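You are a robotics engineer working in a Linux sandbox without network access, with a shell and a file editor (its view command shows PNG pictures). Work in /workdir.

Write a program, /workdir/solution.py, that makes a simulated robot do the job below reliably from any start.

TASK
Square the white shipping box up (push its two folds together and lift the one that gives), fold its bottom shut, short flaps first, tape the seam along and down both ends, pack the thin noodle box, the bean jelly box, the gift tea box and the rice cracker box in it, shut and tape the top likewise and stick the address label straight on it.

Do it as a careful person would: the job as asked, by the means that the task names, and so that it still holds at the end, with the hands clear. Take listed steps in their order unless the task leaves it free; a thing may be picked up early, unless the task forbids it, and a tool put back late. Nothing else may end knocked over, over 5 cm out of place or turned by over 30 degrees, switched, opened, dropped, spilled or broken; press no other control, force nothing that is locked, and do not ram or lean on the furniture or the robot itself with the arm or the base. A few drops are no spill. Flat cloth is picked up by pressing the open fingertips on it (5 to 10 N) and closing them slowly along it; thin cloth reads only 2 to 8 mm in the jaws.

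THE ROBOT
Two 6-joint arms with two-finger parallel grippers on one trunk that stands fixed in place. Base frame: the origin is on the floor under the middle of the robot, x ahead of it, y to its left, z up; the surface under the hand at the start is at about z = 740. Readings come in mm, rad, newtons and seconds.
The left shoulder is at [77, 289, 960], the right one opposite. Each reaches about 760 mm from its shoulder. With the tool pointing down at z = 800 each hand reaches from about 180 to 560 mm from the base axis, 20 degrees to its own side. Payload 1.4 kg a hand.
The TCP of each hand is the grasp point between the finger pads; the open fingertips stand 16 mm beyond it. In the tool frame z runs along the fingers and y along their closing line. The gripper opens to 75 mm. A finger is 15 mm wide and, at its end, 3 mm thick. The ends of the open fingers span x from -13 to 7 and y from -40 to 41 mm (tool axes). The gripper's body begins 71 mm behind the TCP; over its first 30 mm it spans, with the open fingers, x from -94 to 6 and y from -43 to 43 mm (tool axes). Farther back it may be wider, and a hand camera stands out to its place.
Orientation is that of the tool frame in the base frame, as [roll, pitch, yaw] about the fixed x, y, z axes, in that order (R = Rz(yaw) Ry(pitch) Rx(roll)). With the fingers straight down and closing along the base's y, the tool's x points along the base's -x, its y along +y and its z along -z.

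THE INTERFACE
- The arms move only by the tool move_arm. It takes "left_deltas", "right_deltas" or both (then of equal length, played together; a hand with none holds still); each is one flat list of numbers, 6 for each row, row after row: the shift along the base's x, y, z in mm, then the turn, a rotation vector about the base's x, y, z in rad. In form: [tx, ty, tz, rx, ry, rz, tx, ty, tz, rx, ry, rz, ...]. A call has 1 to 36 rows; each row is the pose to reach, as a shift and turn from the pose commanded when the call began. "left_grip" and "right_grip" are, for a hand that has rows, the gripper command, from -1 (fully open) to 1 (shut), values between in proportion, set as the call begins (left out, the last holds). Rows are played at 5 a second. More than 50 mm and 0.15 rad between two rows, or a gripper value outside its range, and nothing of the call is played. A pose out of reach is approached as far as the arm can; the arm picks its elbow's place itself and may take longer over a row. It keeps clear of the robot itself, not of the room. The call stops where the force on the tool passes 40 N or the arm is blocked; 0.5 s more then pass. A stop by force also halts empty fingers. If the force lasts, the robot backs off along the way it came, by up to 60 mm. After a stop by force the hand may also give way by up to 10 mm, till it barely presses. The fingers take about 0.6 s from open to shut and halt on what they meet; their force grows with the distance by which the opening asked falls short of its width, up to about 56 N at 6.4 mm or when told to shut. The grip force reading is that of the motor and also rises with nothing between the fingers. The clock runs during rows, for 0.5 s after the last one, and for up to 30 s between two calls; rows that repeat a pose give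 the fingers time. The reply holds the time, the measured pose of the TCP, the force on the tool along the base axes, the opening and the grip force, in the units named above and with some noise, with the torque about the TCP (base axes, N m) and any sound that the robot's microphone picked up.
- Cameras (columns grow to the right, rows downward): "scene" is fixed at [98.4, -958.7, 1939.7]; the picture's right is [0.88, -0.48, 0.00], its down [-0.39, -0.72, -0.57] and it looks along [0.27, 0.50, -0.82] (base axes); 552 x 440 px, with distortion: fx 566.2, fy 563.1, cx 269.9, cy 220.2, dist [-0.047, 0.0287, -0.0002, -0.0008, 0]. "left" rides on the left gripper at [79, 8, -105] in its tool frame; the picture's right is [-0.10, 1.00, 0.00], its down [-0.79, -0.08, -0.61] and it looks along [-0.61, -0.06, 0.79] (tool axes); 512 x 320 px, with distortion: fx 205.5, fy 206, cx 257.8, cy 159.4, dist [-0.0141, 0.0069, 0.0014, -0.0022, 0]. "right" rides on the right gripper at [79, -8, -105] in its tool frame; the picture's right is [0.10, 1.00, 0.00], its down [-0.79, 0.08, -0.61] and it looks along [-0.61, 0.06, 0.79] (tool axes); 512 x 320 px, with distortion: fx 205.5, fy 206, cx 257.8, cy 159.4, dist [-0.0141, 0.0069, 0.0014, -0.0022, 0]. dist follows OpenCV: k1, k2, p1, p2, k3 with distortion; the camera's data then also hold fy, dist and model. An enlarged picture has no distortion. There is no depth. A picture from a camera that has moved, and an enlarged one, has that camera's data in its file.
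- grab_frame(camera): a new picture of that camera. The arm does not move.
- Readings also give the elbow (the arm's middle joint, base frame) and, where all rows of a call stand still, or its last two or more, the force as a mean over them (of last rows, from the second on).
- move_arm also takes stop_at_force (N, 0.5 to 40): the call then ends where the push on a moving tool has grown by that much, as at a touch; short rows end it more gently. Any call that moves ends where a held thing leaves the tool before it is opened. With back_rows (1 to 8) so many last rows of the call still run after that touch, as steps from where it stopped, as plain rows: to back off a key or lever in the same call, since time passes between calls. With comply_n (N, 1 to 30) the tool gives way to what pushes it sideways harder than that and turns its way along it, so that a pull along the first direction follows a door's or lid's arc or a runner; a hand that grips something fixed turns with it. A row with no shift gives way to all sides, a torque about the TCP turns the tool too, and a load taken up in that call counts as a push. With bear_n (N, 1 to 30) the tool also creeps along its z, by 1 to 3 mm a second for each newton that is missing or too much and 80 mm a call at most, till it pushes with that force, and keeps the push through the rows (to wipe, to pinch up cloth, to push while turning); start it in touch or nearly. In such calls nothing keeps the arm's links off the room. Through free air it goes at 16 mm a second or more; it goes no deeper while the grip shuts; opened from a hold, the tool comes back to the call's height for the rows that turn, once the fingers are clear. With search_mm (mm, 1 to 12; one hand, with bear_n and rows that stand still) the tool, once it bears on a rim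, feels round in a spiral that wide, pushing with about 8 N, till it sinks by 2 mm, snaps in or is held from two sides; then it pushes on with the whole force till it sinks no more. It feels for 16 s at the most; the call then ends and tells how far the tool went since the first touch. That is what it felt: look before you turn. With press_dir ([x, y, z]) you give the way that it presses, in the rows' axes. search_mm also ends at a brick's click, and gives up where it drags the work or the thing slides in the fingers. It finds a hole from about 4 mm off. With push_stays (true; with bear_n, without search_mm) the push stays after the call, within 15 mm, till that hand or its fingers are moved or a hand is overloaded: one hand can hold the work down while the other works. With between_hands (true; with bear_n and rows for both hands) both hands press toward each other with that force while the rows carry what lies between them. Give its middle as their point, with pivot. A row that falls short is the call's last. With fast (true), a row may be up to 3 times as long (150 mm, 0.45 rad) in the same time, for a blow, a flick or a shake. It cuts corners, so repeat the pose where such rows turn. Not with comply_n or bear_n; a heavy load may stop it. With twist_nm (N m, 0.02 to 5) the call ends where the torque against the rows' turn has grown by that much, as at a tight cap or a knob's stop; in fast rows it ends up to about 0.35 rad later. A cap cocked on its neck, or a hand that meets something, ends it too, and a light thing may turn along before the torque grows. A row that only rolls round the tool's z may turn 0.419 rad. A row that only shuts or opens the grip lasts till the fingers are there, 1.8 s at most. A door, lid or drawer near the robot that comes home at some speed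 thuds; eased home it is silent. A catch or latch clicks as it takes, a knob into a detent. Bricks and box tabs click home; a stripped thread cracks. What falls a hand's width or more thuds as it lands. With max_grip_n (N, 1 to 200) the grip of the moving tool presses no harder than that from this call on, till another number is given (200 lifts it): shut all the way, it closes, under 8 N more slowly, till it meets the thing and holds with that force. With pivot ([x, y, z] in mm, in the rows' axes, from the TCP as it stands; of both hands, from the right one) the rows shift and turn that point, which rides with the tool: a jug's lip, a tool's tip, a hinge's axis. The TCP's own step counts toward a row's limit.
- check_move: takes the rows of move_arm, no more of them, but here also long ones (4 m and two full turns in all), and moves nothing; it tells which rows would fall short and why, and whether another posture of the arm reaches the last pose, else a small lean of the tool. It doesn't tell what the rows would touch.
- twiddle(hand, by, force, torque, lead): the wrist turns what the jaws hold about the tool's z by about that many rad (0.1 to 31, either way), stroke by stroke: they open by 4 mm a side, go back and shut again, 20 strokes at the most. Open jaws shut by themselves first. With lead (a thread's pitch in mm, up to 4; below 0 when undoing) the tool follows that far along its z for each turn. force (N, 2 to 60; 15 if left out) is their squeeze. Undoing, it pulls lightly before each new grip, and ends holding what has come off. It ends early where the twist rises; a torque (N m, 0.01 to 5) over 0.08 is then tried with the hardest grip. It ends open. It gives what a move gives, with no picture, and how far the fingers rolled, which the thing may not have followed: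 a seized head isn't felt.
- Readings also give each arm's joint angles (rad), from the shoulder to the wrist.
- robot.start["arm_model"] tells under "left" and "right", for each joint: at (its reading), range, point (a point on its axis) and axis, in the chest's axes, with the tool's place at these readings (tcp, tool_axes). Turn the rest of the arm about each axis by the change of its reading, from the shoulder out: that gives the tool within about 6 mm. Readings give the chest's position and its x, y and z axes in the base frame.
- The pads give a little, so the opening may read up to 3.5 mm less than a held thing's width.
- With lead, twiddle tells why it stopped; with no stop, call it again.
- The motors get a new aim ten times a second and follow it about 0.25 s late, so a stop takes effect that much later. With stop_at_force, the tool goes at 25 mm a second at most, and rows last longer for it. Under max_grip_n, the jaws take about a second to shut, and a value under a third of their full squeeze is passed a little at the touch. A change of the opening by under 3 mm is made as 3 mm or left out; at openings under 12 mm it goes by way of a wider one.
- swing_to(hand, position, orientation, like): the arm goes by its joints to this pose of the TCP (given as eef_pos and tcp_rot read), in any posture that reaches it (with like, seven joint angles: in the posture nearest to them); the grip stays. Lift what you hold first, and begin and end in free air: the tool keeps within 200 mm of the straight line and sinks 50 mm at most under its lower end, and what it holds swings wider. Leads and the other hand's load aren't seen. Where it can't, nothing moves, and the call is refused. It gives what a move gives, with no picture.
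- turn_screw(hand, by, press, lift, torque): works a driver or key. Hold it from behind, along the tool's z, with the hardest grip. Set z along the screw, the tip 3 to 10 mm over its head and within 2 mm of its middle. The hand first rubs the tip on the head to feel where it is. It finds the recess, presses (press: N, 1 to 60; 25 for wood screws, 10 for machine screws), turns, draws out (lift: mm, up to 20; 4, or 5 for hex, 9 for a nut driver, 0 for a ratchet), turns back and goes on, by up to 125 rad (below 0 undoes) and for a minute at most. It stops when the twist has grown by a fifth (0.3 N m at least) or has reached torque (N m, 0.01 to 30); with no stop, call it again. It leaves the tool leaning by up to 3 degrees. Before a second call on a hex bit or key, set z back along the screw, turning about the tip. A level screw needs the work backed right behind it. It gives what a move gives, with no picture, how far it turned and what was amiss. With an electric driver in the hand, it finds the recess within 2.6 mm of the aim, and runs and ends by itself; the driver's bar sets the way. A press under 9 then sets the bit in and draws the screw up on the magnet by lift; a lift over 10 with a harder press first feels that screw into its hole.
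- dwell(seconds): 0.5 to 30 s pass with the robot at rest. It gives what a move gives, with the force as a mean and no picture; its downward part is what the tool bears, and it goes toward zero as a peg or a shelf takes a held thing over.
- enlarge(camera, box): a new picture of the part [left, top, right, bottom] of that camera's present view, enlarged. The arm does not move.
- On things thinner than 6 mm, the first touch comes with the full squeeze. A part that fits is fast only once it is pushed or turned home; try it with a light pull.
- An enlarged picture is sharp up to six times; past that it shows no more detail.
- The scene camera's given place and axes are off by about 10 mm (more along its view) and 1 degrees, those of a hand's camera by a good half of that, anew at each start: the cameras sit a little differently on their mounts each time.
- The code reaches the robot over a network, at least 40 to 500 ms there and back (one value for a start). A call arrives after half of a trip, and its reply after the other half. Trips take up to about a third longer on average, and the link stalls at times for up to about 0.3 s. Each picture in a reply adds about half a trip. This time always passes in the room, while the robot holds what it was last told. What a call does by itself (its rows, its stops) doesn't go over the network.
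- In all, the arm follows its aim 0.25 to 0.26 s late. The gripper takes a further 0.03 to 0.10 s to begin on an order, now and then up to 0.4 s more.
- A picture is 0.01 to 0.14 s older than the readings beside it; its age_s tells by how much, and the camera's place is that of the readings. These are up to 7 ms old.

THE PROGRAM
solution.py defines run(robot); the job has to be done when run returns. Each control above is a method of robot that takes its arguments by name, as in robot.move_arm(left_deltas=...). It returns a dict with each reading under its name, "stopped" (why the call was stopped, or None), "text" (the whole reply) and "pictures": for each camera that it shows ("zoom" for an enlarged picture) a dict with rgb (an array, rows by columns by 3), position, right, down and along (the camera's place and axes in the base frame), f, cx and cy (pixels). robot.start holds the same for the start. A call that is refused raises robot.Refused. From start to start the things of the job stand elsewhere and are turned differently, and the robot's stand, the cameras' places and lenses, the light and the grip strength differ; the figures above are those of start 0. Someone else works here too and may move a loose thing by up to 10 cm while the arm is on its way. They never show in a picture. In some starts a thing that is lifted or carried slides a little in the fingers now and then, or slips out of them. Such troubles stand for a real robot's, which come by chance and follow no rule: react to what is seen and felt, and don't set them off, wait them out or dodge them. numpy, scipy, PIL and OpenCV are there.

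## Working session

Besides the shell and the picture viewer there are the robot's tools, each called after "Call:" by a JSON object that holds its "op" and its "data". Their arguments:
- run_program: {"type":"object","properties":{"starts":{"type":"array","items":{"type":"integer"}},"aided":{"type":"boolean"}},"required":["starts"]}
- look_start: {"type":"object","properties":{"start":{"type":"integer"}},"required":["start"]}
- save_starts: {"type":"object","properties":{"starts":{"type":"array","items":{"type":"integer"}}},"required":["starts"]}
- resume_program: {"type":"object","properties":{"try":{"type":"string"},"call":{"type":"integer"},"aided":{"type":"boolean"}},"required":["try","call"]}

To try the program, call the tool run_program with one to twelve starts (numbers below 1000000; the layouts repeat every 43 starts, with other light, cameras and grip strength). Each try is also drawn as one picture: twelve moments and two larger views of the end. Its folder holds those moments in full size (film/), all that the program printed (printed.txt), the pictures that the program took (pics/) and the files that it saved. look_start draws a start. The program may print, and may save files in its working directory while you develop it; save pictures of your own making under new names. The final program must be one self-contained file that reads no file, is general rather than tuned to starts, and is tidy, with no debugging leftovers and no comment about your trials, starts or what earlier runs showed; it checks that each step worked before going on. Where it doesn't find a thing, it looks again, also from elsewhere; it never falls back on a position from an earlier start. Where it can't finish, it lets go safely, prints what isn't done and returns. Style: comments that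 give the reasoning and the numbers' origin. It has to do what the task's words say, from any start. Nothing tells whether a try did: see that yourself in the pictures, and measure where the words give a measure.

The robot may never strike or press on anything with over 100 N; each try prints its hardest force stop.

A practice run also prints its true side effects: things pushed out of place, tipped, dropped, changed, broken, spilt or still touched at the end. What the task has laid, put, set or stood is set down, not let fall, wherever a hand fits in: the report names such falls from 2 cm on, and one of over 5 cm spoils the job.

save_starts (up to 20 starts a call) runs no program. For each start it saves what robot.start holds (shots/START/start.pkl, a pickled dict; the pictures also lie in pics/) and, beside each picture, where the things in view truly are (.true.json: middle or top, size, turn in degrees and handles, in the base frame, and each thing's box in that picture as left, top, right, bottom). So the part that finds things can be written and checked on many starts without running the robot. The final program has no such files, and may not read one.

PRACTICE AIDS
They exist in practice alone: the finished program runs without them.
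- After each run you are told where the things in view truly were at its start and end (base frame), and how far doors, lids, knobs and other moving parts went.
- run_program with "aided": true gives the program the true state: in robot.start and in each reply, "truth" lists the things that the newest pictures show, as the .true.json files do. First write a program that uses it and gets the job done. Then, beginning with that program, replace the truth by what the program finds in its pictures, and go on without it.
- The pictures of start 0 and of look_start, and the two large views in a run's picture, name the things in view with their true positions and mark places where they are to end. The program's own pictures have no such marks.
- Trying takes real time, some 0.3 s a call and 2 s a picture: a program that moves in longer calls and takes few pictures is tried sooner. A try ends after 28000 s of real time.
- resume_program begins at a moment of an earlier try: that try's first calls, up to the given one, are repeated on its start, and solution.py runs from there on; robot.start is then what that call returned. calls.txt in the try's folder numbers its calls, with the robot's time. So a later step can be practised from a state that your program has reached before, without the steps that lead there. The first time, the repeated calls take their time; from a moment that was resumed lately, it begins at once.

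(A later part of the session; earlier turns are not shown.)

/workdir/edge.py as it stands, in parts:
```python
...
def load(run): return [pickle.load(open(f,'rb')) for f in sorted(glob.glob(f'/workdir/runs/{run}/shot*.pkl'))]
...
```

```bash
cd /workdir && sed -n 1,250p src/steps1.py
```

```text
from survey import *

LONG, WIDE = 240.0, 170.0           # the carton between its creases; the card adds 3.5 mm all round
SIDE = {'left': -1, 'right': 1}


def gun_blocks(pose):
    return [part_of(pose, (-90, -18), (128, 22, 45)), part_of(pose, (38, 9), (100, 100, 58)), part_of(pose, (110, -25), (88, 75, 58))]


def halfway(gun, target):
    """The gun is turned late on its way, so that its nose first gets clear of what it lay beside."""
    return np.r_[(gun[:2] + target[:2]) / 2, gun[2] + wrap(target[2] - gun[2]) / 5]


def apart(some, others):
    return min(min(a.distance(b.outline()).min(), b.distance(a.outline()).min()) for a in some for b in others)


def poking(toward, lean, swing=0.0):
    """Fingers leaning `lean` degrees, their tips' edge level, pointing `toward` but turned `swing` degrees away from the robot."""
    away = cross(Z, toward) * np.sign(cross(Z, toward)[0])
    ahead = cosd(swing) * toward + sind(swing) * away
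    return tool(sind(lean) * ahead - cosd(lean) * Z, sind(swing) * toward - cosd(swing) * away)


# The outline of the shut fingers: points on their four edges, from the tip up (tool axes).
SHUT_FINGERS = np.array([(x, s * (3 + 0.33 * d), -d) for d in range(0, 50, 2) for s in (-1, 1)
                         for x in (6, -np.interp(d, [0, 24, 38, 52], [7, 22, 33, 50]))])


def against(p, n, R, edge):
    """The pose in which the shut fingers, their tip as high as p, touch a wall over p; it faces n and ends at the height `edge`."""
    points = SHUT_FINGERS @ R.T
    points = points[points[:, 2] <= edge - p[2]]
    depth = points @ n
    return by_tip(p - points[depth < depth.min() + 1].mean(0) * [1, 1, 0], R)


def raised(pose, by):
    return pose[0] + by * Z, pose[1]


class GunHold:
    """A grip on the gun's handle, `along` mm from the gun's middle, the fingers leaning toward the roll."""
    WEIGHT, CENTRE, ROLLER = 4.7, vec(22, -3, 29), vec(141.5, -50.5, 29)

    def __init__(self, along, lean, camera):
        self.grip = vec(along, -18, 29)
        self.axes = tool(sind(lean) * X - cosd(lean) * Z, camera * X)          # the tool's axes in the gun's

    def in_tool(self, point):
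        return (point - self.grip) @ self.axes

    def lying(self, gun, up=0.0, tilt=0.0):
        """The hand's pose at a gun that lies on the table."""
        G = turn(Z, gun[2])
        return vec(gun[0], gun[1], TABLE + up) + G @ self.grip, G @ turn(X, tilt) @ self.axes

    def rolling(self, roller, backward, lean, push=0 * Z):
        """The hand's pose with the roller at this point and the gun upright, its top leaning away from `backward`."""
        down = -cosd(lean) * Z - sind(lean) * backward
        side = cross(-Z, backward)
        R = np.c_[down, cross(side, down), side] @ self.axes
        return roller - R @ self.in_tool(self.ROLLER), R, push


# Only with the camera toward the roll do the wrist's limits allow taping; the gun has to be parked to suit that grip.
TAPING = GunHold(-53, 18, 1)


class Opening(Survey):
    def obstacles(self, but=None):
        feeder = part_of(self.label, (14, 0), (143, 120, 76))           # with the label's overhang
        return [feeder] + [item for name, item in self.goods.items() if name != but]

    def outward(self, h, p, lean, x=None):
        """Fingers leaning away from the arm's foot, which lengthens its reach."""
        ahead = unit((p - self.arm[h].base) * [1, 1, 0])
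        return tool(sind(lean) * ahead - cosd(lean) * Z, -ahead - Z if x is None else x)

    def spare(self, h, pose, blocks, gap=0.0):
        """How far the arm stays from the blocks with its hand at this pose, or swinging from one pose to another."""
        ends = [self.arm[h].posture(end)[0] for end in (pose if isinstance(pose, list) else [pose])]
        balls = np.vstack([part for q in np.linspace(ends[0], ends[-1], 8 * len(ends) - 7) for part in self.arm[h].parts(q, gap)[:7]])
        return min((block.distance(balls[:, :3]) - balls[:, 3]).min() for block in blocks)

    def in_reach(self, h, pose):
        """A pose in free air, shifted toward the arm's foot or away from it as far as its reach demands."""
        inward = unit((self.arm[h].base - pose[0]) * [1, 1, 0])
        inward *= 1 if np.hypot(*(pose[0] + pose[1] @ WRIST - self.arm[h].base)[:2]) > 330 else -1
        options = []
        for by in range(0, 200, 10):
            shifted = pose[0] + by * inward, pose[1]
            room = min(self.room(h, [shifted]), 0.1)
            options.append((room - by / 2000, shifted))                 # a shift that gains next to nothing is not made
            if room == 0.1:
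                break
        return max(options, key=lambda option: option[0])[1]

    def above(self, h, pose, height):
        return self.in_reach(h, raised(pose, TABLE + height - pose[0][2]))

    def lane(self, h, pose, height):
        """The way straight up from a pose to this height, bent toward the arm's foot only where its reach demands."""
        return [self.above(h, pose, z) for z in np.linspace(pose[0][2] - TABLE, height, 5)[1:]]

    def back_off(self, h):
        """From wherever it is, the hand lets go, draws back along its fingers and rises over the things near it."""
        if np.abs(self.joints(h) - np.radians(WATCH[h])).max() < 0.2:
            return
        p, R = self.pose(h)
        if h == 'right' or self.slant is None:
            self.move(**{h: (p, R)}, hold=3, grip={h: max(-1, 1 - (self.gap(h) + 12) / 37.5)}, max_grip_n=200)
        back = self.in_reach(h, (p - 45 * R[:, 2], R))
        crosses = self.box and (self.box.distance(p) < 120 or SIDE[h] * (p[1] - self.box.c[1]) > 0)
        self.move(**{h: [back] + self.lane(h, back, max(back[0][2] - TABLE, self.box.size[2] + 55 if crosses else 0, 150))}, speed=60)

    def recover(self):
        """After trouble: what a hand still carries is put back, and both hands come to rest."""
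        for h in HANDS:
            if h in self.held:
                self.grip(h, 1, 8)                                      # gently shut jaws take a second to show that they are empty
            if h in self.held and self.gap(h) < 10:                     # the gun's handle and the goods are over 20 mm thick
                self.lost = self.held.pop(h)[0]
                self.strayed.add(self.lost)
                self.arm[h].load, self.arm[h].works_at = (0.0, 0 * Z), TIP * Z
            if h in self.held:
                self.move(**{h: self.in_reach(h, raised(self.pose(h), 50))}, speed=60)
                self.held[h][1]()
            self.back_off(h)
        self.rest()

    # ------------------------------------------------------------ making room

    def choose_station(self):
        """Where the carton is worked on: near the table's edge, clear of the things on the left, and in the left arm's reach."""
        def merit(station):
            things = self.obstacles()
            turning = min(block.distance(vec(*station[:2], TABLE)) for block in things) - 152       # half the carton's diagonal
            spare = min(apart([flat_block(station)], things) - 5, turning - 10, self.left_lean(station)[1])
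            return min(spare, 20) - abs(station[1] + 235) / 8 - station[0] / 8

        nearest = np.clip(self.edge + 115, 400, 450)
        stations = [vec(x, y, -90) for x in (nearest, nearest + 20) for y in range(-295, -210, 10)]
        self.station = max((s for s in stations if np.linalg.norm(s[:2] - self.arm['left'].base[:2]) < 685), key=merit)

    def choose_parking(self):
        """A pose for the gun, right of the carton and of the hand at its fold, in which the taping grip can take it."""
        keep_off = [flat_block(self.flat), part_of(self.station, (115, 0), (476, 274, 14))]
        spots = []
        for out in range(430, 521, 15):
            for bearing in range(-76, -39, 3):
                for yaw in bearing + vec(70, 76, 84):
                    grip = self.arm['right'].base + turn(Z, bearing) @ (out * X)
                    gun = np.r_[(grip - turn(Z, yaw) @ TAPING.grip)[:2], yaw]
                    if gun[0] + 22 > self.edge + 35:                    # its weight well on the table
                        spots.append((min(apart(gun_blocks(gun), keep_off), 35) - abs(bearing + 55) / 3 - abs(out - 460) / 8, gun))
        for _, gun in sorted(spots, key=lambda spot: -spot[0]):
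            if self.room('right', [TAPING.lying(gun, up) for up in (0, 45)]) > 0.14:
                return gun
        raise Trouble('there is no place to park the tape gun')

    def take_gun(self, hold, tilt=0.0):
        """Grips the gun where it lies. Returns False if it is not as expected, so that the caller plans anew."""
        at = lambda up: hold.lying(self.gun, up, tilt)
        self.swing(right=self.above('right', at(0), 150), hold=1, grip={'right': -0.7})
        before, self.gun = self.gun, self.find_gun(self.look('right'), self.gun)
        if np.abs(wrap(self.gun - before)).max() > 10:
            return False
        self.move(right=at(45))
        self.settle(right=at(45))
        if self.gun_has_moved():
            return False
        self.move(right=at(2), speed=50)
        self.grip('right', 1, 6, max_grip_n=200)
        if not 14 < self.gap('right') < 28:                             # the handle is 22 mm thick
            self.grip('right', -0.7)
            self.move(right=at(60))
            return False
        self.arm['right'].load = (hold.WEIGHT, hold.in_tool(hold.CENTRE))
        self.held['right'] = 'gun', lambda: self.bring_gun(hold, self.gun)
        return True

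    def bring_gun(self, hold, gun):
        self.swing(right=self.above('right', hold.lying(gun), 175))
        self.lay_gun(hold, gun)

    def lay_gun(self, hold, gun):
        self.move(right=hold.lying(gun, 22))
        self.settle(right=hold.lying(gun, 22), within=3, tries=1)
        self.move(right=hold.lying(gun, 2), speed=40)
        self.arm['right'].load, self.arm['right'].works_at = (0.0, 0 * Z), TIP * Z
        self.move(right=hold.lying(gun, 1))
        self.gun = gun
        del self.held['right']
        self.grip('right', -0.7)
        self.move(right=[hold.lying(gun, 45), self.above('right', hold.lying(gun), 150)], hold=1)

    def gun_route(self, targets):
        """The first of the targets to which one grip brings the gun, or else a place where it lies turned part of the way; and that grip."""
        short = wrap(targets[0][2] - self.gun[2])
        stages = [np.r_[(self.home + self.parking)[:2] / 2, self.gun[2] + np.sign(short) * by] for by in (100, 70, 40) if by < abs(short)]
        best = -np.inf, None
        for group in (targets, stages):
            for tilt, target, camera, lean in product((0, -6, -12, -18, 6, 12, 18), group, (-1, 1), (0, 15, 30, 43, -15)):
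                hold = GunHold(-72, lean, camera)
                way = [hold.lying(self.gun, 0, tilt), hold.lying(self.gun, 45, tilt), hold.lying(halfway(self.gun, target), 24), hold.lying(target, 45), hold.lying(target)]
                room = self.room('right', way)
                if room > best[0] and self.box:
                    room = min(room, self.spare('right', way[0], [self.box], 64) / 50)
                if room >= 0.1:
                    return target, hold, tilt
                best = max(best, (room, (target, hold, tilt)), key=lambda option: option[0])
        return best[1]

    def shift_gun(self, targets):
        """Carries the gun, just off the table, to the first of the targets that is in reach."""
        at = lambda target: np.linalg.norm(self.gun[:2] - target[:2]) < 15 and abs(wrap(self.gun[2] - target[2])) < 6
        if self.lost == 'gun':
            self.gun, self.lost = self.find_gun(self.look_aside()), None
        if at(targets[0]):
            return
        for _ in range(6):
            target, hold, tilt = self.gun_route(targets)
            self.note('shift gun', self.gun, target, hold.axes[:, 2], hold.axes[0, 0], tilt)  #dev
            if self.take_gun(hold, tilt):
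                self.move(right=hold.lying(self.gun, 24, tilt), speed=60)
                self.move(right=hold.lying(halfway(self.gun, target), 24))
                self.lay_gun(hold, target)
                self.gun = self.find_gun(self.look('right'), target)
                self.note('gun lies', self.gun, truth=True)  #dev
                if at(target) and any(target is final for final in targets):
                    return self.rest('right')
        raise Trouble('the tape gun does not go where it should')

    def make_room(self):
        self.choose_station()
        self.parking = self.choose_parking()
        self.shift_gun([self.parking])

    def dragging(self, h, start, shift, others, gap=0.0):
        """The way on which the fingertips, pressed on a thing's top, draw it along; None if there is no room for the hand."""
        end, push = start + shift, 1.5 * unit(shift) - 5 * Z
        for lean in range(0, 57, 8):
            at = lambda p, push=0 * Z: (*by_tip(p, self.outward(h, start, lean)), push)
            way = [at(start + 30 * Z), at(start + 8 * Z), at(start - 2 * Z, -5 * Z), at(start - 2 * Z, push), at(end - 2 * Z, push), at(end), at(end + 50 * Z)]
            if self.room(h, way, gap) > 0.08 and min(self.spare(h, at(p), others, gap) for p in (start, (start + end) / 2, end)) > 5:
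                return way
        return None
```

```bash
cd /workdir && sed -n 250,440p src/steps1.py
```

```text
        return None

    def drag(self, grip, **ways):
        self.swing(**{h: self.above(h, way[0], 150) for h, way in ways.items()}, grip={h: grip for h in ways})
        self.move(**{h: way[0] for h, way in ways.items()})
        self.move(**{h: way[1:] for h, way in ways.items()}, speed=70)

    def left_stop(self, flat, how, off=0.0, up=0.0, push=0.0):
        """The left fingertips at the left fold; on the table they press down, so that they do not ride over it."""
        block = flat_block(flat)
        tip = block.c - (208 + off) * block.u + up * Z
        return (*by_tip(tip, poking(block.u, *how)), push * block.u - (up <= 0) * (2 + push / 5) * Z)

    def left_lean(self, flat):
        """The lean and swing in which the left hand best gets at the left fold, and how far it then stays from other things."""
        options = []
        for how in ((30, 0), (32, 25), (32, 45), (38, 0), (38, 25), (38, 45), (46, 25), (30, -20), (22, 0)):
            room = self.room('left', [self.left_stop(flat, how, *at) for at in ((10, 25), (-15, 0))])
            spare = min(100 * room, self.spare('left', self.left_stop(flat, how, 10), self.obstacles()))
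            options.append((how, min(spare, 20)))
            if spare > 12:
                break
        return max(options, key=lambda option: option[1])

    def next_place(self):
        """Where the flat carton goes next: one that lies crosswise first to where it has room to turn, and then round by stages."""
        block, short = flat_block(self.flat), wrap(self.station[2] - self.flat[2])
        if abs(short) < 36:
            return flat_block(self.station)
        x = np.clip(self.free_to - 266, max(self.edge + 70, 340), self.station[0])      # its corners are 249 mm from its middle
        y = max((y for y in range(-320, -200, 10) if min(thing.distance(vec(x, y, TABLE)) for thing in self.obstacles()) > 266), default=-330)
        there = block.c[0] < x + 17 and abs(block.c[1] - y) < 17        # the soft arms do not drag it by much less
        return Block((x, y, block.yaw + there * np.sign(short) * 30), block.size)

    def drag_flat(self):
        """Draws the flat carton on: with a hand on either side if there is room for the left one, which also turns it."""
        others, block, place = self.obstacles() + gun_blocks(self.gun), flat_block(self.flat), self.next_place()
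        change = np.r_[(place.c - block.c)[:2], wrap(place.yaw - block.yaw)]
        for share, out in product((1, 0.6, 0.3), (175, 140, 100, 70)):
            goal = Block(block.pose + share * change, block.size)
            aside = wrap(-90 - (block.yaw + goal.yaw) / 2)
            aside *= abs(aside) > 30
            ways = {}
            for h in HANDS:
                along, across = SIDE[h] * out * cosd(aside), SIDE[h] * np.clip(out * sind(aside), -105, 105)
                start = block.at(along, across, min(0, along + 35) / 28)                # the upper layer slopes down to the left fold
                ways[h] = self.dragging(h, start, goal.at(along, across) - block.at(along, across), others, 75)
            if all(ways.values()):
                self.note('two', share, out, goal.pose)  #dev
                return self.drag(-1, **ways)
        way = self.dragging('right', block.at(0), np.clip(goal.c - block.c, -25, 25) - 50 * Y, others, 75)
        if not way:
            raise Trouble('no hand gets at the flat carton')
        self.drag(-1, right=way)

    def lay_out(self):
        """Brings the flat carton to the station."""
        for _ in range(16):
            self.rest()
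            views = self.look()
            self.flat = self.find_flat(views)
            if self.check_goods(views):
                self.choose_station()
            miss = self.flat - self.station
            self.note('flat', self.flat, self.station, truth=True)  #dev
            if np.abs(miss[:2]).max() < 16 and abs(wrap(miss[2])) < 6 and self.left_lean(self.flat)[1] > 3:
                return
            self.drag_flat()
        raise Trouble('the flat carton does not slide to the working place')

    # ------------------------------------------------------------ squaring

    def right_fold(self, flat, how, angle, off=0.0, push=0.0, up=0.0):
        """The right fingertips on the right fold when the carton has opened to this angle."""
        block = flat_block(flat)
        steep = np.interp(angle, [2, 70, 90, 110], [1, 35, 60, 75])     # along the diagonal at first, then from above
        out = cosd(steep) * block.u + sind(steep) * Z
        corner = block.c + (38 + WIDE * cosd(angle)) * block.u + (2.5 + WIDE * sind(angle) + up) * Z
        return (*by_tip(corner + off * out, poking(-block.u, *how)), -push * out)

    def at_folds(self, flat, angle):
        """Brings the hands over the two folds of the carton, which is open to this angle. Returns their poses there, as functions."""
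        lean = self.left_lean(flat)[0]
        how = self.choose('right', lambda *how: [self.right_fold(flat, how, a, 12) for a in (angle, 50, 90, 140)],
                          [(20, 0), (20, 15), (22, 30), (26, 45)][:3 if angle < 10 else None], 0.1)
        stop, fold = (lambda *a: self.left_stop(flat, lean, *a)), (lambda *a, **k: self.right_fold(flat, how, *a, **k))
        over = fold(angle, 9, up=85) if angle < 10 else self.right_fold(flat, (26, 45), angle, 9, up=45)
        self.swing(left=self.above('left', stop(10), 110), right=self.in_reach('right', over), grip={'left': 1, 'right': 1})
        self.move(left=stop(10, 20), right=fold(angle, 9, up=12))
        return stop, fold

    def crack_open(self, height):
        """Pushes the two folds together and lifts the right one. Returns the hands' poses, or None if the carton stayed flat.

        height: of the right fingertips over the table. They have to meet the crease itself: 2 mm higher they
        slip over the fold, lower they only push the under layer."""
        flat = self.flat.copy()
        stop, fold = self.at_folds(flat, 2)
        self.move(left=stop(10, -1), right=fold(2, 9, up=-13), speed=40)
        hover = max(self.tip('left')[2] - TABLE + 2, 0.5)               # leaning fingers would jam if they slid on the table
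        crease = self.tip('right')[2] + height
        up = crease - TABLE - 8.4
        for _ in range(8):
            self.move(right=fold(2, 6, up=up), speed=40)
            miss = crease - self.tip('right')[2]
            if abs(miss) < 0.5:
                break
            up += 0.8 * miss
        self.note('crease', crease, _, miss)  #dev
        self.move(left=[stop(10, hover), stop(-17, hover)], speed=20)   # pushes the carton on to the right fingertips
        flat[:2] += 5 * flat_block(flat).u[:2]
        self.move(left=stop(0, -1, 5), right=fold(2, push=5, up=up - 1))
        self.move(left=stop(0, -1, 11), right=fold(5, push=11), hold=1)
        span = lambda: np.linalg.norm(self.tip('right') - self.tip('left'))
        before = span()
        if before > 390:
            self.move(left=[stop(0, -1, push) for push in (22, 22, 22, 11, 11)],
                      right=[fold(a, push=push) for a, push in ((7, 22), (17, 22), (17, 22), (20, 11), (36, 11))], speed=50, hold=1)
        self.note('span', before, before - span(), truth=True)  #dev
        if 6 < before - span() < 35:                                    # open to 30 degrees, the diagonal is 14 mm shorter
            return stop, fold
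        self.move(left=stop(0, -2, 3), right=fold(20 if before > 390 else 10, push=3), speed=60)
        self.move(left=[stop(8, 30), stop(8, 90)], right=[self.in_reach('right', fold(15, 25, up=up)) for up in (0, 70)], speed=50)
        self.rest()
        return None

    def bend_over(self, stop, fold, angle):
        """Bends the carton from this angle on to its stop at 135 degrees; after 8 s there, it springs back to about square."""
        self.move(left=stop(0, -2, 5), right=[fold(a, push=6) for a in np.linspace(angle, 82, 4)], speed=70)
        self.move(left=stop(0, -1, 1), right=fold(93, push=9))
        self.move(left=[stop(12, 15), stop(45, 90), stop(160, 170)])
        self.move(right=[fold(a, push=7) for a in (105, 120, 134)], speed=60, hold=40)
        self.note('over', truth=True)  #dev
        self.move(right=[fold(a, push=push) for a, push in ((120, 4), (105, 2), (97, 0))] + [fold(97, up=25)], speed=50)
        self.move(right=self.above('right', fold(97), 260))
        self.rest()

    def square(self):
        """Opens the flat carton to a tube."""
        for height in (8.5, 7.7, 9.2, 8.3, 7.0, 10.0):
            if self.box:
                return
            self.lay_out()
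            hands = self.crack_open(height)
            if hands:
                self.box = Block(self.flat, TUBE.size)
                return self.bend_over(*hands, 45)
        raise Trouble('the flat carton does not open')

    def square_again(self):
        """Bends a tube that leans back toward flat over once more."""
        angle = min(90 - self.shear, 80)
        stop, fold = self.at_folds(self.box.pose, angle)
        self.move(left=stop(10, 3), right=fold(angle, 9), speed=40)
        self.move(left=stop(-3, 3), speed=20)
        self.bend_over(stop, fold, angle)

    def tumble(self, pinch, high, low, ahead, bias=0.0):
        """Tips the carton a quarter turn away from the robot: pinched off its middle by its ends, it swings by its own weight.

        pinch: across and height of the fingertips; they rise to `high`, go `ahead` of the station and sink to `low`.
        bias: how much higher the right ones take it, which presses a leaning tube toward square."""
        box, station = self.box, Block(self.station, (0, 0, 0))

        def at(h, how, p, u, off=0.0, push=0.0):
            inward = -SIDE[h] * u
            return (*by_tip(p + SIDE[h] * bias / 2 * Z - (LONG / 2 + 4 + off) * inward, poking(inward, *how)), push * inward)

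        start = box.c + pinch[0] * box.v + pinch[1] * Z
        top, end = station.at(0, ahead, high), station.at(0, ahead, low)
        over = lambda p: p * [1, 1, 0] + (TABLE + 200) * Z
        how = {h: self.choose(h, lambda *how: [at(h, how, over(start), box.u, 50), at(h, how, start, box.u), at(h, how, top, station.u),
                                               at(h, how, over(end), station.u, 50)],
                              [(a, s) for s in (0, 20, 35) for a in (38, 46, 54)]) for h in HANDS}
        taking = lambda *a, **k: {h: at(h, how[h], start, box.u, *a, **k) for h in HANDS}
        both = lambda p, *a, **k: {h: at(h, how[h], p, station.u, *a, **k) for h in HANDS}
        self.swing(**{h: self.in_reach(h, at(h, how[h], over(start), box.u, 50)) for h in HANDS}, grip={'left': 1, 'right': 1})
        self.move(**taking(14))
        self.settle(**taking(14))
        self.move(**taking(-6), speed=30)
        self.move(**taking(push=9.5))
        self.note('pinch', truth=True)  #dev
        self.move(**both(top, push=9.5), speed=60, hold=6)
        self.note('top', truth=True)  #dev
        self.move(**both(end, push=9), speed=30)
        self.move(**{h: [both(end)[h], both(end, 30)[h]] for h in HANDS}, speed=60)
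        self.move(**{h: self.in_reach(h, pose) for h, pose in both(over(end), 50).items()})
        self.rest()
        self.box = Block(self.station, box.size)
```

```bash
cd /workdir && cat dev2.py && cat pick.py && cat lg.sh && ls runs | tail -20
```

```text
"""development wrapper for the src modules"""
import sys; sys.path.insert(0,'/workdir/src')
from steps3 import *
import glob, pickle, os, time, traceback
np.set_printoptions(precision=1,suppress=True,linewidth=220)
_log=[None]
def log(*a):
    if _log[0] is None: _log[0]=open('log.txt','a')
    print(*a,file=_log[0],flush=True)
def dev(Base):
  class Dev(Base):
    def __init__(s,robot,state=None):
        if state is None: s.calls=0; s.truth={}; Base.__init__(s,robot); s.see(robot.start); s.scene=robot.start['pictures']['scene']
        else:
            s.__dict__.update(attempts=dict.fromkeys(GOODS,0),unsure=set(),aims=cycle((0,5,-5)),box=None,slant=None,label_laid=False,held={},lost=None,strayed=set(),stacks={1:7.,-1:7.}); s.__dict__.update(pickle.load(open(state,'rb'))); s.robot=robot; s.stacks={{1:'far',-1:'near'}.get(k,k):v for k,v in s.stacks.items()}
        s.shots=0
    def see(s,r):
        s.fresh=set()
        for t in r.get('truth') or []: k=t['name'].replace('white shipping ',''); s.truth[k]=t; s.fresh.add(k)
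    def call(s,name,**a):
        r=Base.call(s,name,**a); s.calls+=1; s.see(r)
        for l in r['text'].split('\n'):
            if l.startswith('heard') or 'out of reach' in l: log('   ~',l,'call',s.calls)
        if name=='move_arm':
            with open('moves.txt','a') as f:
                w=[x for x in traceback.extract_stack() if '/src/steps' in x.filename or 'survey' in x.filename][-1:]
                print(s.calls,s.now['clock'],*[f'{x.name}:{x.lineno}' for x in w],*[f"{h[0]} tip={s.tip(h)} d={s.read_pose(h)[0]-s.told[h][0]-a[h+'_deltas'][-6:-3]} F={s.force(h)} g={s.gap(h)}" for h in HANDS if h+'_deltas' in a],r['stopped'] or '',file=f)
        if name in ('grab_frame','enlarge'):
            pic=dict(r['pictures']['zoom' if name=='enlarge' else a['camera']]); pic['cam']=a['camera']
            pic['tag']='>'.join(f.name for f in traceback.extract_stack()[:-1] if '/src/' in f.filename and f.name not in ('look','<listcomp>'))[-40:]
            pic['state']={k:v for k,v in s.now.items() if k not in ('pictures','arm_model')}; pic['truth']=dict(s.truth); pic['fresh']=s.fresh; pic['error']={h:s.arm[h].error for h in HANDS}; pic['load']={h:s.arm[h].load for h in HANDS}; pic['call']=s.calls
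            pickle.dump(pic,open(f'shot{s.shots:03d}.pkl','wb')); s.shots+=1
        return r
    trace=()
    def move(s,*a,**k):
        Base.move(s,*a,**k)
        w=traceback.extract_stack()[-2]
        if w.name in s.trace: s.note(f'{w.name}:{w.lineno}',*[f"{h[0]} {s.tip(h)} e={s.pose(h)[0]-s.goal(h)[0]}" for h in HANDS if h in k],truth=True)
    def failed(s,e):
        log('FAILED',repr(e)[:260],' '.join(f'{f.name}:{f.lineno}' for f in traceback.extract_tb(e.__traceback__) if '/src/' in f.filename))
        s.note('end',truth=True); s.shot(); s.fails=getattr(s,'fails',0)+1
        if s.fails>s.patience: raise SystemError('enough')
    patience=6
    def save(s,name):
        pickle.dump({k:v for k,v in s.__dict__.items() if k!='robot'},open(name+'.ck','wb')); log('## checkpoint',name,'call',s.calls,'t',s.now['clock'])
    def note(s,*a,truth=False,look=False,zoom=None):
        log(f"[{s.calls} {s.now['clock']:.0f}s]",*[round(x,2) if isinstance(x,float) else x for x in a])
        if look: s.look(look)
        if truth:
            s.zoom(zoom if zoom is not None else vec(*getattr(s,'station',(400,-250))[:2],820),520); s.angles(); s.tell(a[0])
    def tell(s,tag):
        T=s.truth; g=lambda k:(np.int32(T[k].get('centre',T[k].get('top'))).tolist(),int(T[k]['yaw']),T[k].get('tilt')) if k in s.fresh else None
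        if 'gun' in tag:
            log('      true gun',g('blue tape gun'),'expected',s.pose('right')[0]+s.pose('right')[1]@TAPING.in_tool(29*Z) if s.arm['right'].load[0] else '','gap',s.gap('right'))
        if tag=='packed': log('      true',[g(k) for k in GOODS])
        if tag in('band','label off'): log('      true label',g('address label'))
        if tag in('box','flat','pinch','top'):
            P=lambda k:vec(*T[k]['centre']); F=s.fresh
            if {'box left wall','box right wall'}<=F: log('      true box',(P('box left wall')+P('box right wall'))/2,round(heading(P('box right wall')-P('box left wall')),1))
    def rep(s,tag='',hs=HANDS):
        for h in ([hs] if isinstance(hs,str) else hs):
            p,R=s.pose(h); g,G=s.goal(h)
            log(f"{tag} t={s.now['clock']} {h[0]} tip={s.tip(h)} e={p-g} er={np.degrees(logm(R@G.T))} F={s.force(h)} g={s.gap(h)}")
    def shot(s,cam='scene'): s.call('grab_frame',camera=cam)
    def zoom(s,p,size=300):
        c=s.scene; d=np.array(p)-c['position']; z=d@c['along']; u=c['cx']+c['f']*(d@c['right'])/z; v=c['cy']+c['f']*(d@c['down'])/z; k=size/2*c['f']/z
        s.call('enlarge',camera='scene',box=[int(x) for x in (max(0,u-k*1.25),max(0,v-k),min(552,u+k*1.25),min(440,v+k))])
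    def angles(s,tag=''):
        log('   ang',tag,' '.join(f"{k.replace('box ','').replace(' flap','').replace(' bottom','B').replace(' top','T').replace(' wall','W')}={t['now']:.0f}" for k,t in sorted(s.truth.items()) if 'now' in t and k in s.fresh),
            *[(k,t.get('centre',t.get('top')),t['yaw'],t.get('tilt')) for k,t in s.truth.items() if k in s.fresh and k=='box'])
  return Dev
def auto(robot,last=99,trace=(),first=None):
    """goes on from whichever checkpoint s<k> has the present clock"""
    if robot.start['clock']<1: return go(robot,None,0,last,trace)
    for f in sorted(glob.glob('/workdir/runs/*/s*.ck'),reverse=True):
        n=pickle.load(open(f,'rb'))['now']
        if abs(n['clock']-robot.start['clock'])<3 and all(np.abs(np.subtract(n[h+'_joint angles'],robot.start[h+'_joint angles'])).max()<0.006 for h in HANDS) and abs(n['chest position'][0]-robot.start['chest position'][0])<0.5:
            log('from',f); return go(robot,f[len('/workdir/runs/'):-3],first if first is not None else int(os.path.basename(f)[1:-3])+1,last,trace)
    log('no checkpoint')
def go(robot,ck=None,first=0,last=99,trace=()):
    """runs the steps first..last; ck = checkpoint file of an earlier try"""
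    b=dev(Job)(robot,ck and f'/workdir/runs/{ck}.ck'); b.trace=trace
    for k,(name,step) in enumerate(b.steps()):
        if first<=k<=last:
            log('==',k,name)
            try: ok=b.attempt(name,step)
            except Exception as e: log('CRASH',repr(e)[:200],' '.join(f'{f.name}:{f.lineno}' for f in traceback.extract_tb(e.__traceback__) if '/src/' in f.filename)); ok=False
            if not ok: log('GAVE UP'); return b
            b.save(f's{k}')
    log('DONE'); return b
def resumed(robot,run):
    """the checkpoint of that run whose clock is the present one"""
    for f in glob.glob(f'/workdir/runs/{run}/*.ck'):
        if abs(pickle.load(open(f,'rb'))['now']['clock']-robot.start['clock'])<3: return f[len('/workdir/runs/'):-3]
"""pick.py RUN s:regex[:max] ... -> v/a.png of the shots whose 'cam tag' matches"""
import glob,pickle,cv2,re,sys,os,numpy as np
ims=[]; W=int(os.environ.get('W',400)); K=int(os.environ.get('K',4)); H=W*4//5
for a in sys.argv[2:]:
    s,rx,*n=a.split(':'); P=[pickle.load(open(f,'rb')) for f in sorted(glob.glob(f'/workdir/runs/{sys.argv[1]}_start{s}/shot*.pkl'))]
    P=[p for p in P if re.search(rx,f"{p['cam']} {p['tag']} {p['call']}")]
    if n: P=P[:int(n[0])] if int(n[0])>0 else P[int(n[0]):]
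    for p in P:
        h=min(H,W*p['rgb'].shape[0]//p['rgb'].shape[1]); im=np.zeros((H,W,3),np.uint8); im[:h]=cv2.resize(p['rgb'],(W,h),interpolation=cv2.INTER_AREA)[...,::-1]
        cv2.putText(im,f"{s} {p['call']} {p['tag'][-22:]}",(3,14),0,0.5,(0,255,255),1); ims.append(im)
while len(ims)%K: ims.append(ims[0]*0)
cv2.imwrite('/workdir/v/a.png',np.vstack([np.hstack(ims[i:i+K]) for i in range(0,len(ims),K)]))
#!/bin/bash
# lg.sh RUN 'regex' : matching log lines of all starts of a run
cd /workdir/runs; for d in $1*; do echo "--- $d"; grep -aE "$2" $d/log.txt | sed -e 's/np.int64//g; s/array//g; s/  */ /g' | cut -c1-${C:-170} | tail -${N:-60}; done
089_start48
089_start49
089_start56
089_start58
089_start62
089_start70
089_start95
090_start109
091_start100
091_start102
091_start103
091_start104
091_start86
091_start87
091_start90
091_start93
091_start94
091_start96
091_start97
091_start98
```

```bash
cd /workdir && grep -a checkpoint runs/091_start96/log.txt; grep -a checkpoint runs/091_start104/log.txt; grep -a -n "hand_on\|put_in\|draw_near\|tug\|MOVED\|Trouble\|TROUBLE" runs/091_start96/log.txt | cut -c1-220 | head -30; echo; grep -a -n "hand_on\|put_in\|draw_near\|tug\|MOVED\|Trouble\|TROUBLE" runs/091_start104/log.txt | cut -c1-220 | head -30
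```

```text
## checkpoint s0 call 53 t 105.5
## checkpoint s1 call 71 t 154.6
## checkpoint s2 call 136 t 292.5
## checkpoint s3 call 156 t 321.5
## checkpoint s4 call 159 t 321.5
## checkpoint s5 call 194 t 405.7
## checkpoint strip189_200 call 200 t 405.7
## checkpoint strip189_243 call 243 t 520.5
## checkpoint strip189_267 call 267 t 582.6
## checkpoint strip189_303 call 303 t 674.9
## checkpoint s6 call 303 t 674.9
## checkpoint s7 call 338 t 738.3
## checkpoint s0 call 53 t 98.5
## checkpoint s1 call 73 t 147.2
## checkpoint s2 call 110 t 233.2
## checkpoint s3 call 130 t 259.9
## checkpoint s4 call 143 t 279.6
## checkpoint s5 call 178 t 356.9
## checkpoint strip189_184 call 184 t 356.9
## checkpoint strip189_227 call 227 t 463.7
## checkpoint strip189_258 call 258 t 540.2
## checkpoint strip189_294 call 294 t 629.8
## checkpoint s6 call 294 t 629.8
## checkpoint s7 call 331 t 692.4
187:[353 761s] hand_on thin noodle box (-1, np.float64(0.0), np.float64(-0.0), np.float64(0.0), np.float64(0.0)) [ 340.  -45. -180.]
194:[375 798s] put_in thin noodle box (-1, np.float64(0.0), np.float64(-0.0), np.float64(0.0), np.float64(0.0))
204:[405 844s] put_in bean jelly box (1, np.float64(0.0), np.float64(0.0), np.float64(0.0), np.float64(-12.0))
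214:[433 888s] hand_on gift tea box (-1, np.float64(0.0), np.float64(-0.0), np.float64(0.0), np.float64(0.0)) [ 360.   -5. -180.]
221:[456 923s] put_in gift tea box (-1, np.float64(0.0), np.float64(-0.0), np.float64(0.0), np.float64(0.0))
228:[476 958s] hand_on rice cracker box (1, np.float64(-12.0), np.float64(-0.0), np.float64(-0.0), np.float64(0.0)) [320.  -5.   0.]
235:[497 992s] put_in rice cracker box (1, np.float64(0.0), np.float64(0.0), np.float64(0.0), np.float64(0.0))
245:[526 1036s] draw_near gift tea box
250:[545 1071s] draw_near gift tea box
255:[564 1106s] draw_near gift tea box
260:[583 1141s] draw_near gift tea box
265:[602 1177s] draw_near gift tea box
270:[621 1212s] draw_near gift tea box
275:[640 1247s] draw_near gift tea box
280:[659 1283s] draw_near gift tea box
285:[678 1318s] draw_near gift tea box
290:[697 1354s] draw_near gift tea box
295:[716 1389s] draw_near gift tea box
300:[735 1424s] draw_near gift tea box
305:[754 1460s] draw_near gift tea box
310:[773 1495s] draw_near gift tea box
315:[792 1530s] draw_near gift tea box
320:[811 1566s] draw_near gift tea box
325:[830 1601s] draw_near gift tea box
327:FAILED Trouble('the hands do not get at the gift tea box') attempt:414 pack:280
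334:[864 1660s] draw_near gift tea box
339:[883 1695s] draw_near gift tea box
344:[902 1731s] draw_near gift tea box
349:[921 1766s] draw_near gift tea box
354:[940 1802s] draw_near gift tea box

181:[343 713s]    MOVED [('rice cracker box', array([420.7, 315.5,   1.5]), array([419.1, 321.9,   7. ]))]
185:[346 713s] hand_on thin noodle box (1, np.float64(24.0), np.float64(-0.0), np.float64(-0.0), np.float64(0.0)) [380.  15.   0.]
192:[372 751s] put_in thin noodle box (1, np.float64(0.0), np.float64(0.0), np.float64(0.0), np.float64(0.0))
202:[400 792s] hand_on bean jelly box (-1, np.float64(12.0), np.float64(0.0), np.float64(-0.0), np.float64(0.0)) [ 380.   15. -180.]
209:[425 826s] put_in bean jelly box (-1, np.float64(0.0), np.float64(-0.0), np.float64(0.0), np.float64(0.0))
214:[442 858s]    MOVED [('bean jelly box', array([400.1, -56.6,  -2.8]), array([402.5, -72.1,  -3.3]))]
218:[445 858s] hand_on gift tea box (-1, np.float64(0.0), np.float64(-0.0), np.float64(0.0), np.float64(0.0)) [ 380.   15. -180.]
225:[468 896s] put_in gift tea box (-1, np.float64(0.0), np.float64(-0.0), np.float64(0.0), np.float64(0.0))
235:[498 941s] hand_on rice cracker box (1, np.float64(0.0), np.float64(-0.0), np.float64(-0.0), np.float64(0.0)) [380.  15.   0.]
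242:[523 976s] put_in rice cracker box (1, np.float64(0.0), np.float64(0.0), np.float64(0.0), np.float64(0.0))
252:[553 1018s] draw_near bean jelly box
257:[572 1050s] draw_near bean jelly box
262:[591 1084s] draw_near bean jelly box
267:[610 1117s] draw_near bean jelly box
272:[629 1151s] draw_near bean jelly box
277:[648 1185s] draw_near bean jelly box
282:[667 1219s] draw_near bean jelly box
287:[686 1252s] draw_near bean jelly box
292:[705 1286s] draw_near bean jelly box
297:[724 1319s] draw_near bean jelly box
302:[743 1353s] draw_near bean jelly box
307:[762 1386s] draw_near bean jelly box
312:[781 1420s] draw_near bean jelly box
317:[800 1454s] draw_near bean jelly box
322:[819 1487s] draw_near bean jelly box
327:[838 1521s] draw_near bean jelly box
329:FAILED Trouble('the hands do not get at the bean jelly box') attempt:414 pack:280
336:[872 1576s] draw_near bean jelly box
341:[891 1610s] draw_near bean jelly box
346:[910 1643s] draw_near bean jelly box
```

```bash
cd /workdir && sed -n 219,252p runs/091_start96/log.txt | cut -c1-230; echo; sed -n 207,217p runs/091_start104/log.txt | cut -c1-230; sed -n 250,258p runs/091_start104/log.txt | cut -c1-230; grep -a "drag:" runs/091_start96/moves.txt | tail -6 | cut -c1-200; grep -a "drag:" runs/091_start104/moves.txt | tail -4 | cut -c1-200
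```

```text
   ang  backB=90 backT=0 backW=90 frontB=90 frontT=0 leftB=90 leftT=1 leftW=90 ('box', [315.0, -246.0, 792.0], 90.0, 90)
[456 923s]    find the carton (array([ 397. , -248. ,  -90.8,    0. ]), 186, 292, 76)
[456 923s] put_in gift tea box (-1, np.float64(0.0), np.float64(-0.0), np.float64(0.0), np.float64(0.0))
[459 931s]    follow gift tea box (array([332.5, -83.7,   1.8]), (100, 52, 40), 28, 29, 19)
[473 958s]    follow gift tea box (array([331.9, -86.1,   1.3]), (100, 52, 40), 120, 186, 63)
[473 958s]    follow rice cracker box (array([256.7, 288. ,  -1.5]), (90, 54, 40), 71, 72, 45)
[473 958s] box
   ang  backB=90 backT=0 backW=90 frontB=90 frontT=0 leftB=90 leftT=1 leftW=90 ('box', [315.0, -246.0, 792.0], 90.0, 90)
[476 958s]    find the carton (array([ 396.8, -248.5,  -90.9,    0. ]), 184, 292, 76)
[476 958s] hand_on rice cracker box (1, np.float64(-12.0), np.float64(-0.0), np.float64(-0.0), np.float64(0.0)) [320.  -5.   0.]
[479 966s]    follow rice cracker box (array([258. , 287.9,  -1. ]), (90, 54, 40), 30, 46, 16)
[482 968s]    follow rice cracker box (array([258.6, 288. ,  -1.3]), (90, 54, 40), 32, 46, 18)
[484 974s] gripped rice cracker box 51.5 54.0
[494 992s] box
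   ang  backB=90 backT=0 backW=90 frontB=90 frontT=0 leftB=90 leftT=1 leftW=90 ('box', [315.0, -246.0, 792.0], 90.0, 90)
[497 992s]    find the carton (array([ 397.1, -248. ,  -90.8,    0. ]), 186, 292, 76)
[497 992s] put_in rice cracker box (1, np.float64(0.0), np.float64(0.0), np.float64(0.0), np.float64(0.0))
[500 1000s]    follow rice cracker box (array([324.6,  -3.8,  -0.4]), (90, 54, 40), 36, 46, 22)
[505 1005s]    follow rice cracker box (array([325.4,  -4.2,  -0.6]), (90, 54, 40), 36, 46, 22)
[508 1012s] gripped rice cracker box 51.5 54.0
[520 1032s] packed rice cracker box {'far': np.float64(75.0), 'near': np.float64(37.0)}
   ang  backB=90 backT=0 backW=90 frontB=90 frontT=0 leftT=1 leftW=90 rightT=2 rightW=90 ('box', [315.0, -246.0, 792.0], 90.0, 90)
      true [([436, -243, 761], -91, 0), ([370, -230, 762], -90, 0), ([335, -82, 760], 2, 0), ([433, -243, 795], 90, 0)]
[523 1036s] box
   ang  backB=90 backT=0 backW=90 frontB=90 frontT=0 leftB=90 leftT=1 leftW=90 ('box', [315.0, -246.0, 792.0], 90.0, 90)
[526 1036s]    find the carton (array([ 397. , -248.1,  -90.8,    0. ]), 179, 292, 69)
[526 1036s] draw_near gift tea box
[542 1071s]    follow gift tea box (array([332.3, -86. ,   1.7]), (100, 52, 40), 119, 185, 61)
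[542 1071s] box
   ang  backB=90 backT=0 backW=90 frontB=90 frontT=0 leftB=90 leftT=1 leftW=90 ('box', [315.0, -246.0, 792.0], 90.0, 90)
[545 1071s]    find the carton (array([ 397.1, -248.2,  -90.9,    0. ]), 184, 292, 75)
[545 1071s] draw_near gift tea box
[561 1106s]    follow gift tea box (array([332.5, -86.1,   1.6]), (100, 52, 40), 120, 187, 62)
[561 1106s] box

   ang  backT=-0 backW=90 frontB=90 frontT=1 leftB=90 leftT=1 leftW=90 ('box', [316.0, -230.0, 792.0], 90.0, 90)
[425 826s]    find the carton (array([ 399. , -231.3,  -90.4,    0. ]), 161, 292, 52)
[425 826s] put_in bean jelly box (-1, np.float64(0.0), np.float64(-0.0), np.float64(0.0), np.float64(0.0))
[428 833s]    follow bean jelly box (array([400.1, -56.6,  -2.8]), (130, 40, 30), 31, 31, 22)
[442 858s]    follow bean jelly box (array([402.5, -72.1,  -3.3]), (130, 40, 30), 114, 179, 50)
[442 858s]    follow gift tea box (array([287.8, 203. ,  73.3]), (100, 52, 40), 101, 106, 67)
[442 858s]    follow rice cracker box (array([ 709.4, -275.4,  102.4]), (90, 54, 40), 53, 184, -6)
[442 858s]    MOVED [('bean jelly box', array([400.1, -56.6,  -2.8]), array([402.5, -72.1,  -3.3]))]
[442 858s] box
   ang  backT=-0 backW=90 frontB=90 frontT=1 leftB=90 leftT=1 leftW=90 ('box', [316.0, -230.0, 792.0], 90.0, 90)
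[445 858s]    find the carton (array([ 399.2, -230.8,  -90.4,    0. ]), 166, 292, 58)
   ang  backT=-0 backW=90 frontB=90 frontT=1 leftB=90 leftT=1 leftW=90 ('box', [316.0, -230.0, 792.0], 90.0, 90)
[553 1018s]    find the carton (array([ 399.2, -231.2,  -90.5,    0. ]), 163, 292, 53)
[553 1018s] draw_near bean jelly box
[569 1050s]    follow bean jelly box (array([402.4, -72.4, 176.6]), (130, 40, 30), 113, 179, 47)
[569 1050s] box
   ang  backT=-0 backW=90 frontB=90 frontT=1 leftB=90 leftT=1 leftW=90 ('box', [316.0, -230.0, 792.0], 90.0, 90)
[572 1050s]    find the carton (array([ 399. , -231.4,  -90.5,    0. ]), 154, 292, 48)
[572 1050s] draw_near bean jelly box
[588 1084s]    follow bean jelly box (array([402.4, -72.2, 176.6]), (130, 40, 30), 109, 179, 47)
2225 4195.3 drag:253 l tip=[335.4 -91.3 887.5] d=[-0.  -0.6  6.7] F=[ 2.9 -2.3  0.4] g=0.0 
2226 4196.7 drag:254 l tip=[337.9 -91.  816.7] d=[ 1.6 -0.3  6.5] F=[ 0.2 -1.9  1.8] g=0.0 
2227 4201.1 drag:255 l tip=[348.7 -20.4 829.9] d=[ 0.1  1.4 -0.6] F=[-0.5 -0.2 -1.8] g=0.0 
2244 4230.8 drag:253 l tip=[337.  -90.8 887.1] d=[1.  0.3 5.3] F=[ 2.7 -3.5  1.6] g=0.0 
2245 4232.2 drag:254 l tip=[335.5 -89.7 815.7] d=[0.  1.4 5.8] F=[ 0.3 -0.2  2.5] g=0.0 
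2246 4236.7 drag:255 l tip=[347.4 -19.6 830.3] d=[-1.2  2.1  0.2] F=[-0.1  0.1 -2.9] g=0.0 
2235 3985.6 drag:255 l tip=[402.3 -11.7 810. ] d=[-3.8 -2.4 -9.8] F=[-1.2  0.8 -0.9] g=0.0 
2252 4013.3 drag:253 l tip=[405.  -84.  877.8] d=[-3.1 -4.4 -3.2] F=[1.  0.  3.2] g=0.0 
2253 4014.7 drag:254 l tip=[405.7 -84.7 796.6] d=[-2.1 -4.7 -3.6] F=[0.  0.9 2. ] g=0.0 
2254 4019.0 drag:255 l tip=[402.  -11.1 808.6] d=[ -4.1  -2.4 -10.4] F=[ 0.6 -0.3 -2.6] g=0.0 
```

```bash
cd /workdir && python3 - <<'E'
import glob,pickle
for s in (96,104):
    for f in sorted(glob.glob(f'runs/091_start{s}/shot*.pkl')):
        p=pickle.load(open(f,'rb'))
        if 420<p['call']<570:
            n='gift tea box' if s==96 else 'bean jelly box'
            t=p['truth'].get(n)
            print(s,p['call'],p['cam'],p['tag'][-30:],t and (t.get('centre',t.get('top')),t['yaw']), n in p['fresh'])
E
```

```text
96 428 right attempt>pack>put_in ([253.0, 143.0, 760.0], -60.0) True
96 429 scene attempt>pack>put_in ([253.0, 143.0, 760.0], -60.0) True
96 431 scene tempt>pack>straighten>find_box ([253.0, 143.0, 760.0], -60.0) True
96 432 left tempt>pack>straighten>find_box ([253.0, 143.0, 760.0], -60.0) True
96 433 right tempt>pack>straighten>find_box ([253.0, 143.0, 760.0], -60.0) True
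96 436 left >pack>hand_on>take>still_there ([253.0, 143.0, 760.0], -60.0) True
96 439 left >pack>hand_on>take>still_there ([253.0, 143.0, 760.0], -60.0) True
96 454 scene tempt>pack>straighten>find_box ([365.0, -2.0, 760.0], 1.0) True
96 455 left tempt>pack>straighten>find_box ([365.0, -2.0, 760.0], 1.0) True
96 456 right tempt>pack>straighten>find_box ([365.0, -2.0, 760.0], 1.0) True
96 459 right t>pack>put_in>take>still_there ([335.0, -82.0, 760.0], 2.0) True
96 462 left attempt>pack>look_aside ([335.0, -82.0, 760.0], 2.0) True
96 463 right attempt>pack>look_aside ([335.0, -82.0, 760.0], 2.0) True
96 465 left attempt>pack>look_aside ([335.0, -82.0, 760.0], 2.0) True
96 467 left attempt>pack>look_aside ([335.0, -82.0, 760.0], 2.0) True
96 470 right attempt>pack>look_aside ([335.0, -82.0, 760.0], 2.0) True
96 472 right attempt>pack>look_aside ([335.0, -82.0, 760.0], 2.0) True
96 474 scene tempt>pack>straighten>find_box ([335.0, -82.0, 760.0], 2.0) True
96 475 left tempt>pack>straighten>find_box ([335.0, -82.0, 760.0], 2.0) True
96 476 right tempt>pack>straighten>find_box ([335.0, -82.0, 760.0], 2.0) True
96 479 left >pack>hand_on>take>still_there ([335.0, -82.0, 760.0], 2.0) True
96 482 left >pack>hand_on>take>still_there ([335.0, -82.0, 760.0], 2.0) True
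96 495 scene tempt>pack>straighten>find_box ([335.0, -82.0, 760.0], 2.0) True
96 496 left tempt>pack>straighten>find_box ([335.0, -82.0, 760.0], 2.0) True
96 497 right tempt>pack>straighten>find_box ([335.0, -82.0, 760.0], 2.0) True
96 500 right t>pack>put_in>take>still_there ([335.0, -82.0, 760.0], 2.0) True
96 505 right t>pack>put_in>take>still_there ([335.0, -82.0, 760.0], 2.0) True
96 521 right attempt>pack>put_in ([335.0, -82.0, 760.0], 2.0) True
96 522 scene attempt>pack>put_in ([335.0, -82.0, 760.0], 2.0) True
96 524 scene tempt>pack>straighten>find_box ([335.0, -82.0, 760.0], 2.0) True
96 525 left tempt>pack>straighten>find_box ([335.0, -82.0, 760.0], 2.0) True
96 526 right tempt>pack>straighten>find_box ([335.0, -82.0, 760.0], 2.0) True
96 531 left attempt>pack>look_aside ([335.0, -82.0, 760.0], 2.0) True
96 532 right attempt>pack>look_aside ([335.0, -82.0, 760.0], 2.0) True
96 534 left attempt>pack>look_aside ([335.0, -82.0, 760.0], 2.0) True
96 536 left attempt>pack>look_aside ([335.0, -82.0, 760.0], 2.0) True
96 539 right attempt>pack>look_aside ([335.0, -82.0, 760.0], 2.0) True
96 541 right attempt>pack>look_aside ([335.0, -82.0, 760.0], 2.0) True
96 543 scene tempt>pack>straighten>find_box ([335.0, -82.0, 760.0], 2.0) True
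96 544 left tempt>pack>straighten>find_box ([335.0, -82.0, 760.0], 2.0) True
96 545 right tempt>pack>straighten>find_box ([335.0, -82.0, 760.0], 2.0) True
96 550 left attempt>pack>look_aside ([335.0, -83.0, 760.0], 2.0) True
96 551 right attempt>pack>look_aside ([335.0, -83.0, 760.0], 2.0) True
96 553 left attempt>pack>look_aside ([335.0, -83.0, 760.0], 2.0) True
96 555 left attempt>pack>look_aside ([335.0, -83.0, 760.0], 2.0) True
96 558 right attempt>pack>look_aside ([335.0, -83.0, 760.0], 2.0) True
96 560 right attempt>pack>look_aside ([335.0, -83.0, 760.0], 2.0) True
96 562 scene tempt>pack>straighten>find_box ([335.0, -83.0, 760.0], 2.0) True
96 563 left tempt>pack>straighten>find_box ([335.0, -83.0, 760.0], 2.0) True
96 564 right tempt>pack>straighten>find_box ([335.0, -83.0, 760.0], 2.0) True
96 569 left attempt>pack>look_aside ([335.0, -83.0, 760.0], 2.0) True
104 423 scene tempt>pack>straighten>find_box ([382.0, 20.0, 755.0], 0.0) True
104 424 left tempt>pack>straighten>find_box ([382.0, 20.0, 755.0], 0.0) True
104 425 right tempt>pack>straighten>find_box ([382.0, 20.0, 755.0], 0.0) True
104 428 right t>pack>put_in>take>still_there ([404.0, -59.0, 755.0], -3.0) True
104 431 left attempt>pack>look_aside ([407.0, -67.0, 755.0], -3.0) True
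104 432 right attempt>pack>look_aside ([407.0, -67.0, 755.0], -3.0) True
104 434 left attempt>pack>look_aside ([407.0, -67.0, 755.0], -3.0) True
104 436 left attempt>pack>look_aside ([407.0, -67.0, 755.0], -3.0) True
104 439 right attempt>pack>look_aside ([407.0, -67.0, 755.0], -3.0) True
104 441 right attempt>pack>look_aside ([407.0, -67.0, 755.0], -3.0) True
104 443 scene tempt>pack>straighten>find_box ([407.0, -67.0, 755.0], -3.0) True
104 444 left tempt>pack>straighten>find_box ([407.0, -67.0, 755.0], -3.0) True
104 445 right tempt>pack>straighten>find_box ([407.0, -67.0, 755.0], -3.0) True
104 448 left >pack>hand_on>take>still_there ([407.0, -67.0, 755.0], -3.0) True
104 450 left >pack>hand_on>take>still_there ([407.0, -67.0, 755.0], -3.0) True
104 466 scene tempt>pack>straighten>find_box ([407.0, -67.0, 755.0], -3.0) True
104 467 left tempt>pack>straighten>find_box ([407.0, -67.0, 755.0], -3.0) True
104 468 right tempt>pack>straighten>find_box ([407.0, -67.0, 755.0], -3.0) True
104 471 right t>pack>put_in>take>still_there ([407.0, -67.0, 755.0], -3.0) True
104 474 right t>pack>put_in>take>still_there ([407.0, -67.0, 755.0], -3.0) True
104 493 right attempt>pack>put_in ([407.0, -67.0, 755.0], -3.0) True
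104 494 scene attempt>pack>put_in ([407.0, -67.0, 755.0], -3.0) True
104 496 scene tempt>pack>straighten>find_box ([407.0, -67.0, 755.0], -3.0) True
104 497 left tempt>pack>straighten>find_box ([407.0, -67.0, 755.0], -3.0) True
104 498 right tempt>pack>straighten>find_box ([407.0, -67.0, 755.0], -3.0) True
104 501 left >pack>hand_on>take>still_there ([407.0, -67.0, 755.0], -3.0) True
104 506 left >pack>hand_on>take>still_there ([407.0, -67.0, 755.0], -3.0) True
104 521 scene tempt>pack>straighten>find_box ([407.0, -67.0, 755.0], -3.0) True
104 522 left tempt>pack>straighten>find_box ([407.0, -67.0, 755.0], -3.0) True
104 523 right tempt>pack>straighten>find_box ([407.0, -67.0, 755.0], -3.0) True
104 526 right t>pack>put_in>take>still_there ([407.0, -67.0, 755.0], -3.0) True
104 531 right t>pack>put_in>take>still_there ([407.0, -67.0, 755.0], -3.0) True
104 548 right attempt>pack>put_in ([407.0, -67.0, 755.0], -3.0) True
104 549 scene attempt>pack>put_in ([407.0, -67.0, 755.0], -3.0) True
104 551 scene tempt>pack>straighten>find_box ([407.0, -67.0, 755.0], -3.0) True
104 552 left tempt>pack>straighten>find_box ([407.0, -67.0, 755.0], -3.0) True
104 553 right tempt>pack>straighten>find_box ([407.0, -67.0, 755.0], -3.0) True
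104 558 left attempt>pack>look_aside ([407.0, -67.0, 755.0], -3.0) True
104 559 right attempt>pack>look_aside ([407.0, -67.0, 755.0], -3.0) True
104 561 left attempt>pack>look_aside ([407.0, -67.0, 755.0], -3.0) True
104 563 left attempt>pack>look_aside ([407.0, -67.0, 755.0], -3.0) True
104 566 right attempt>pack>look_aside ([407.0, -67.0, 755.0], -3.0) True
104 568 right attempt>pack>look_aside ([407.0, -67.0, 755.0], -3.0) True
```

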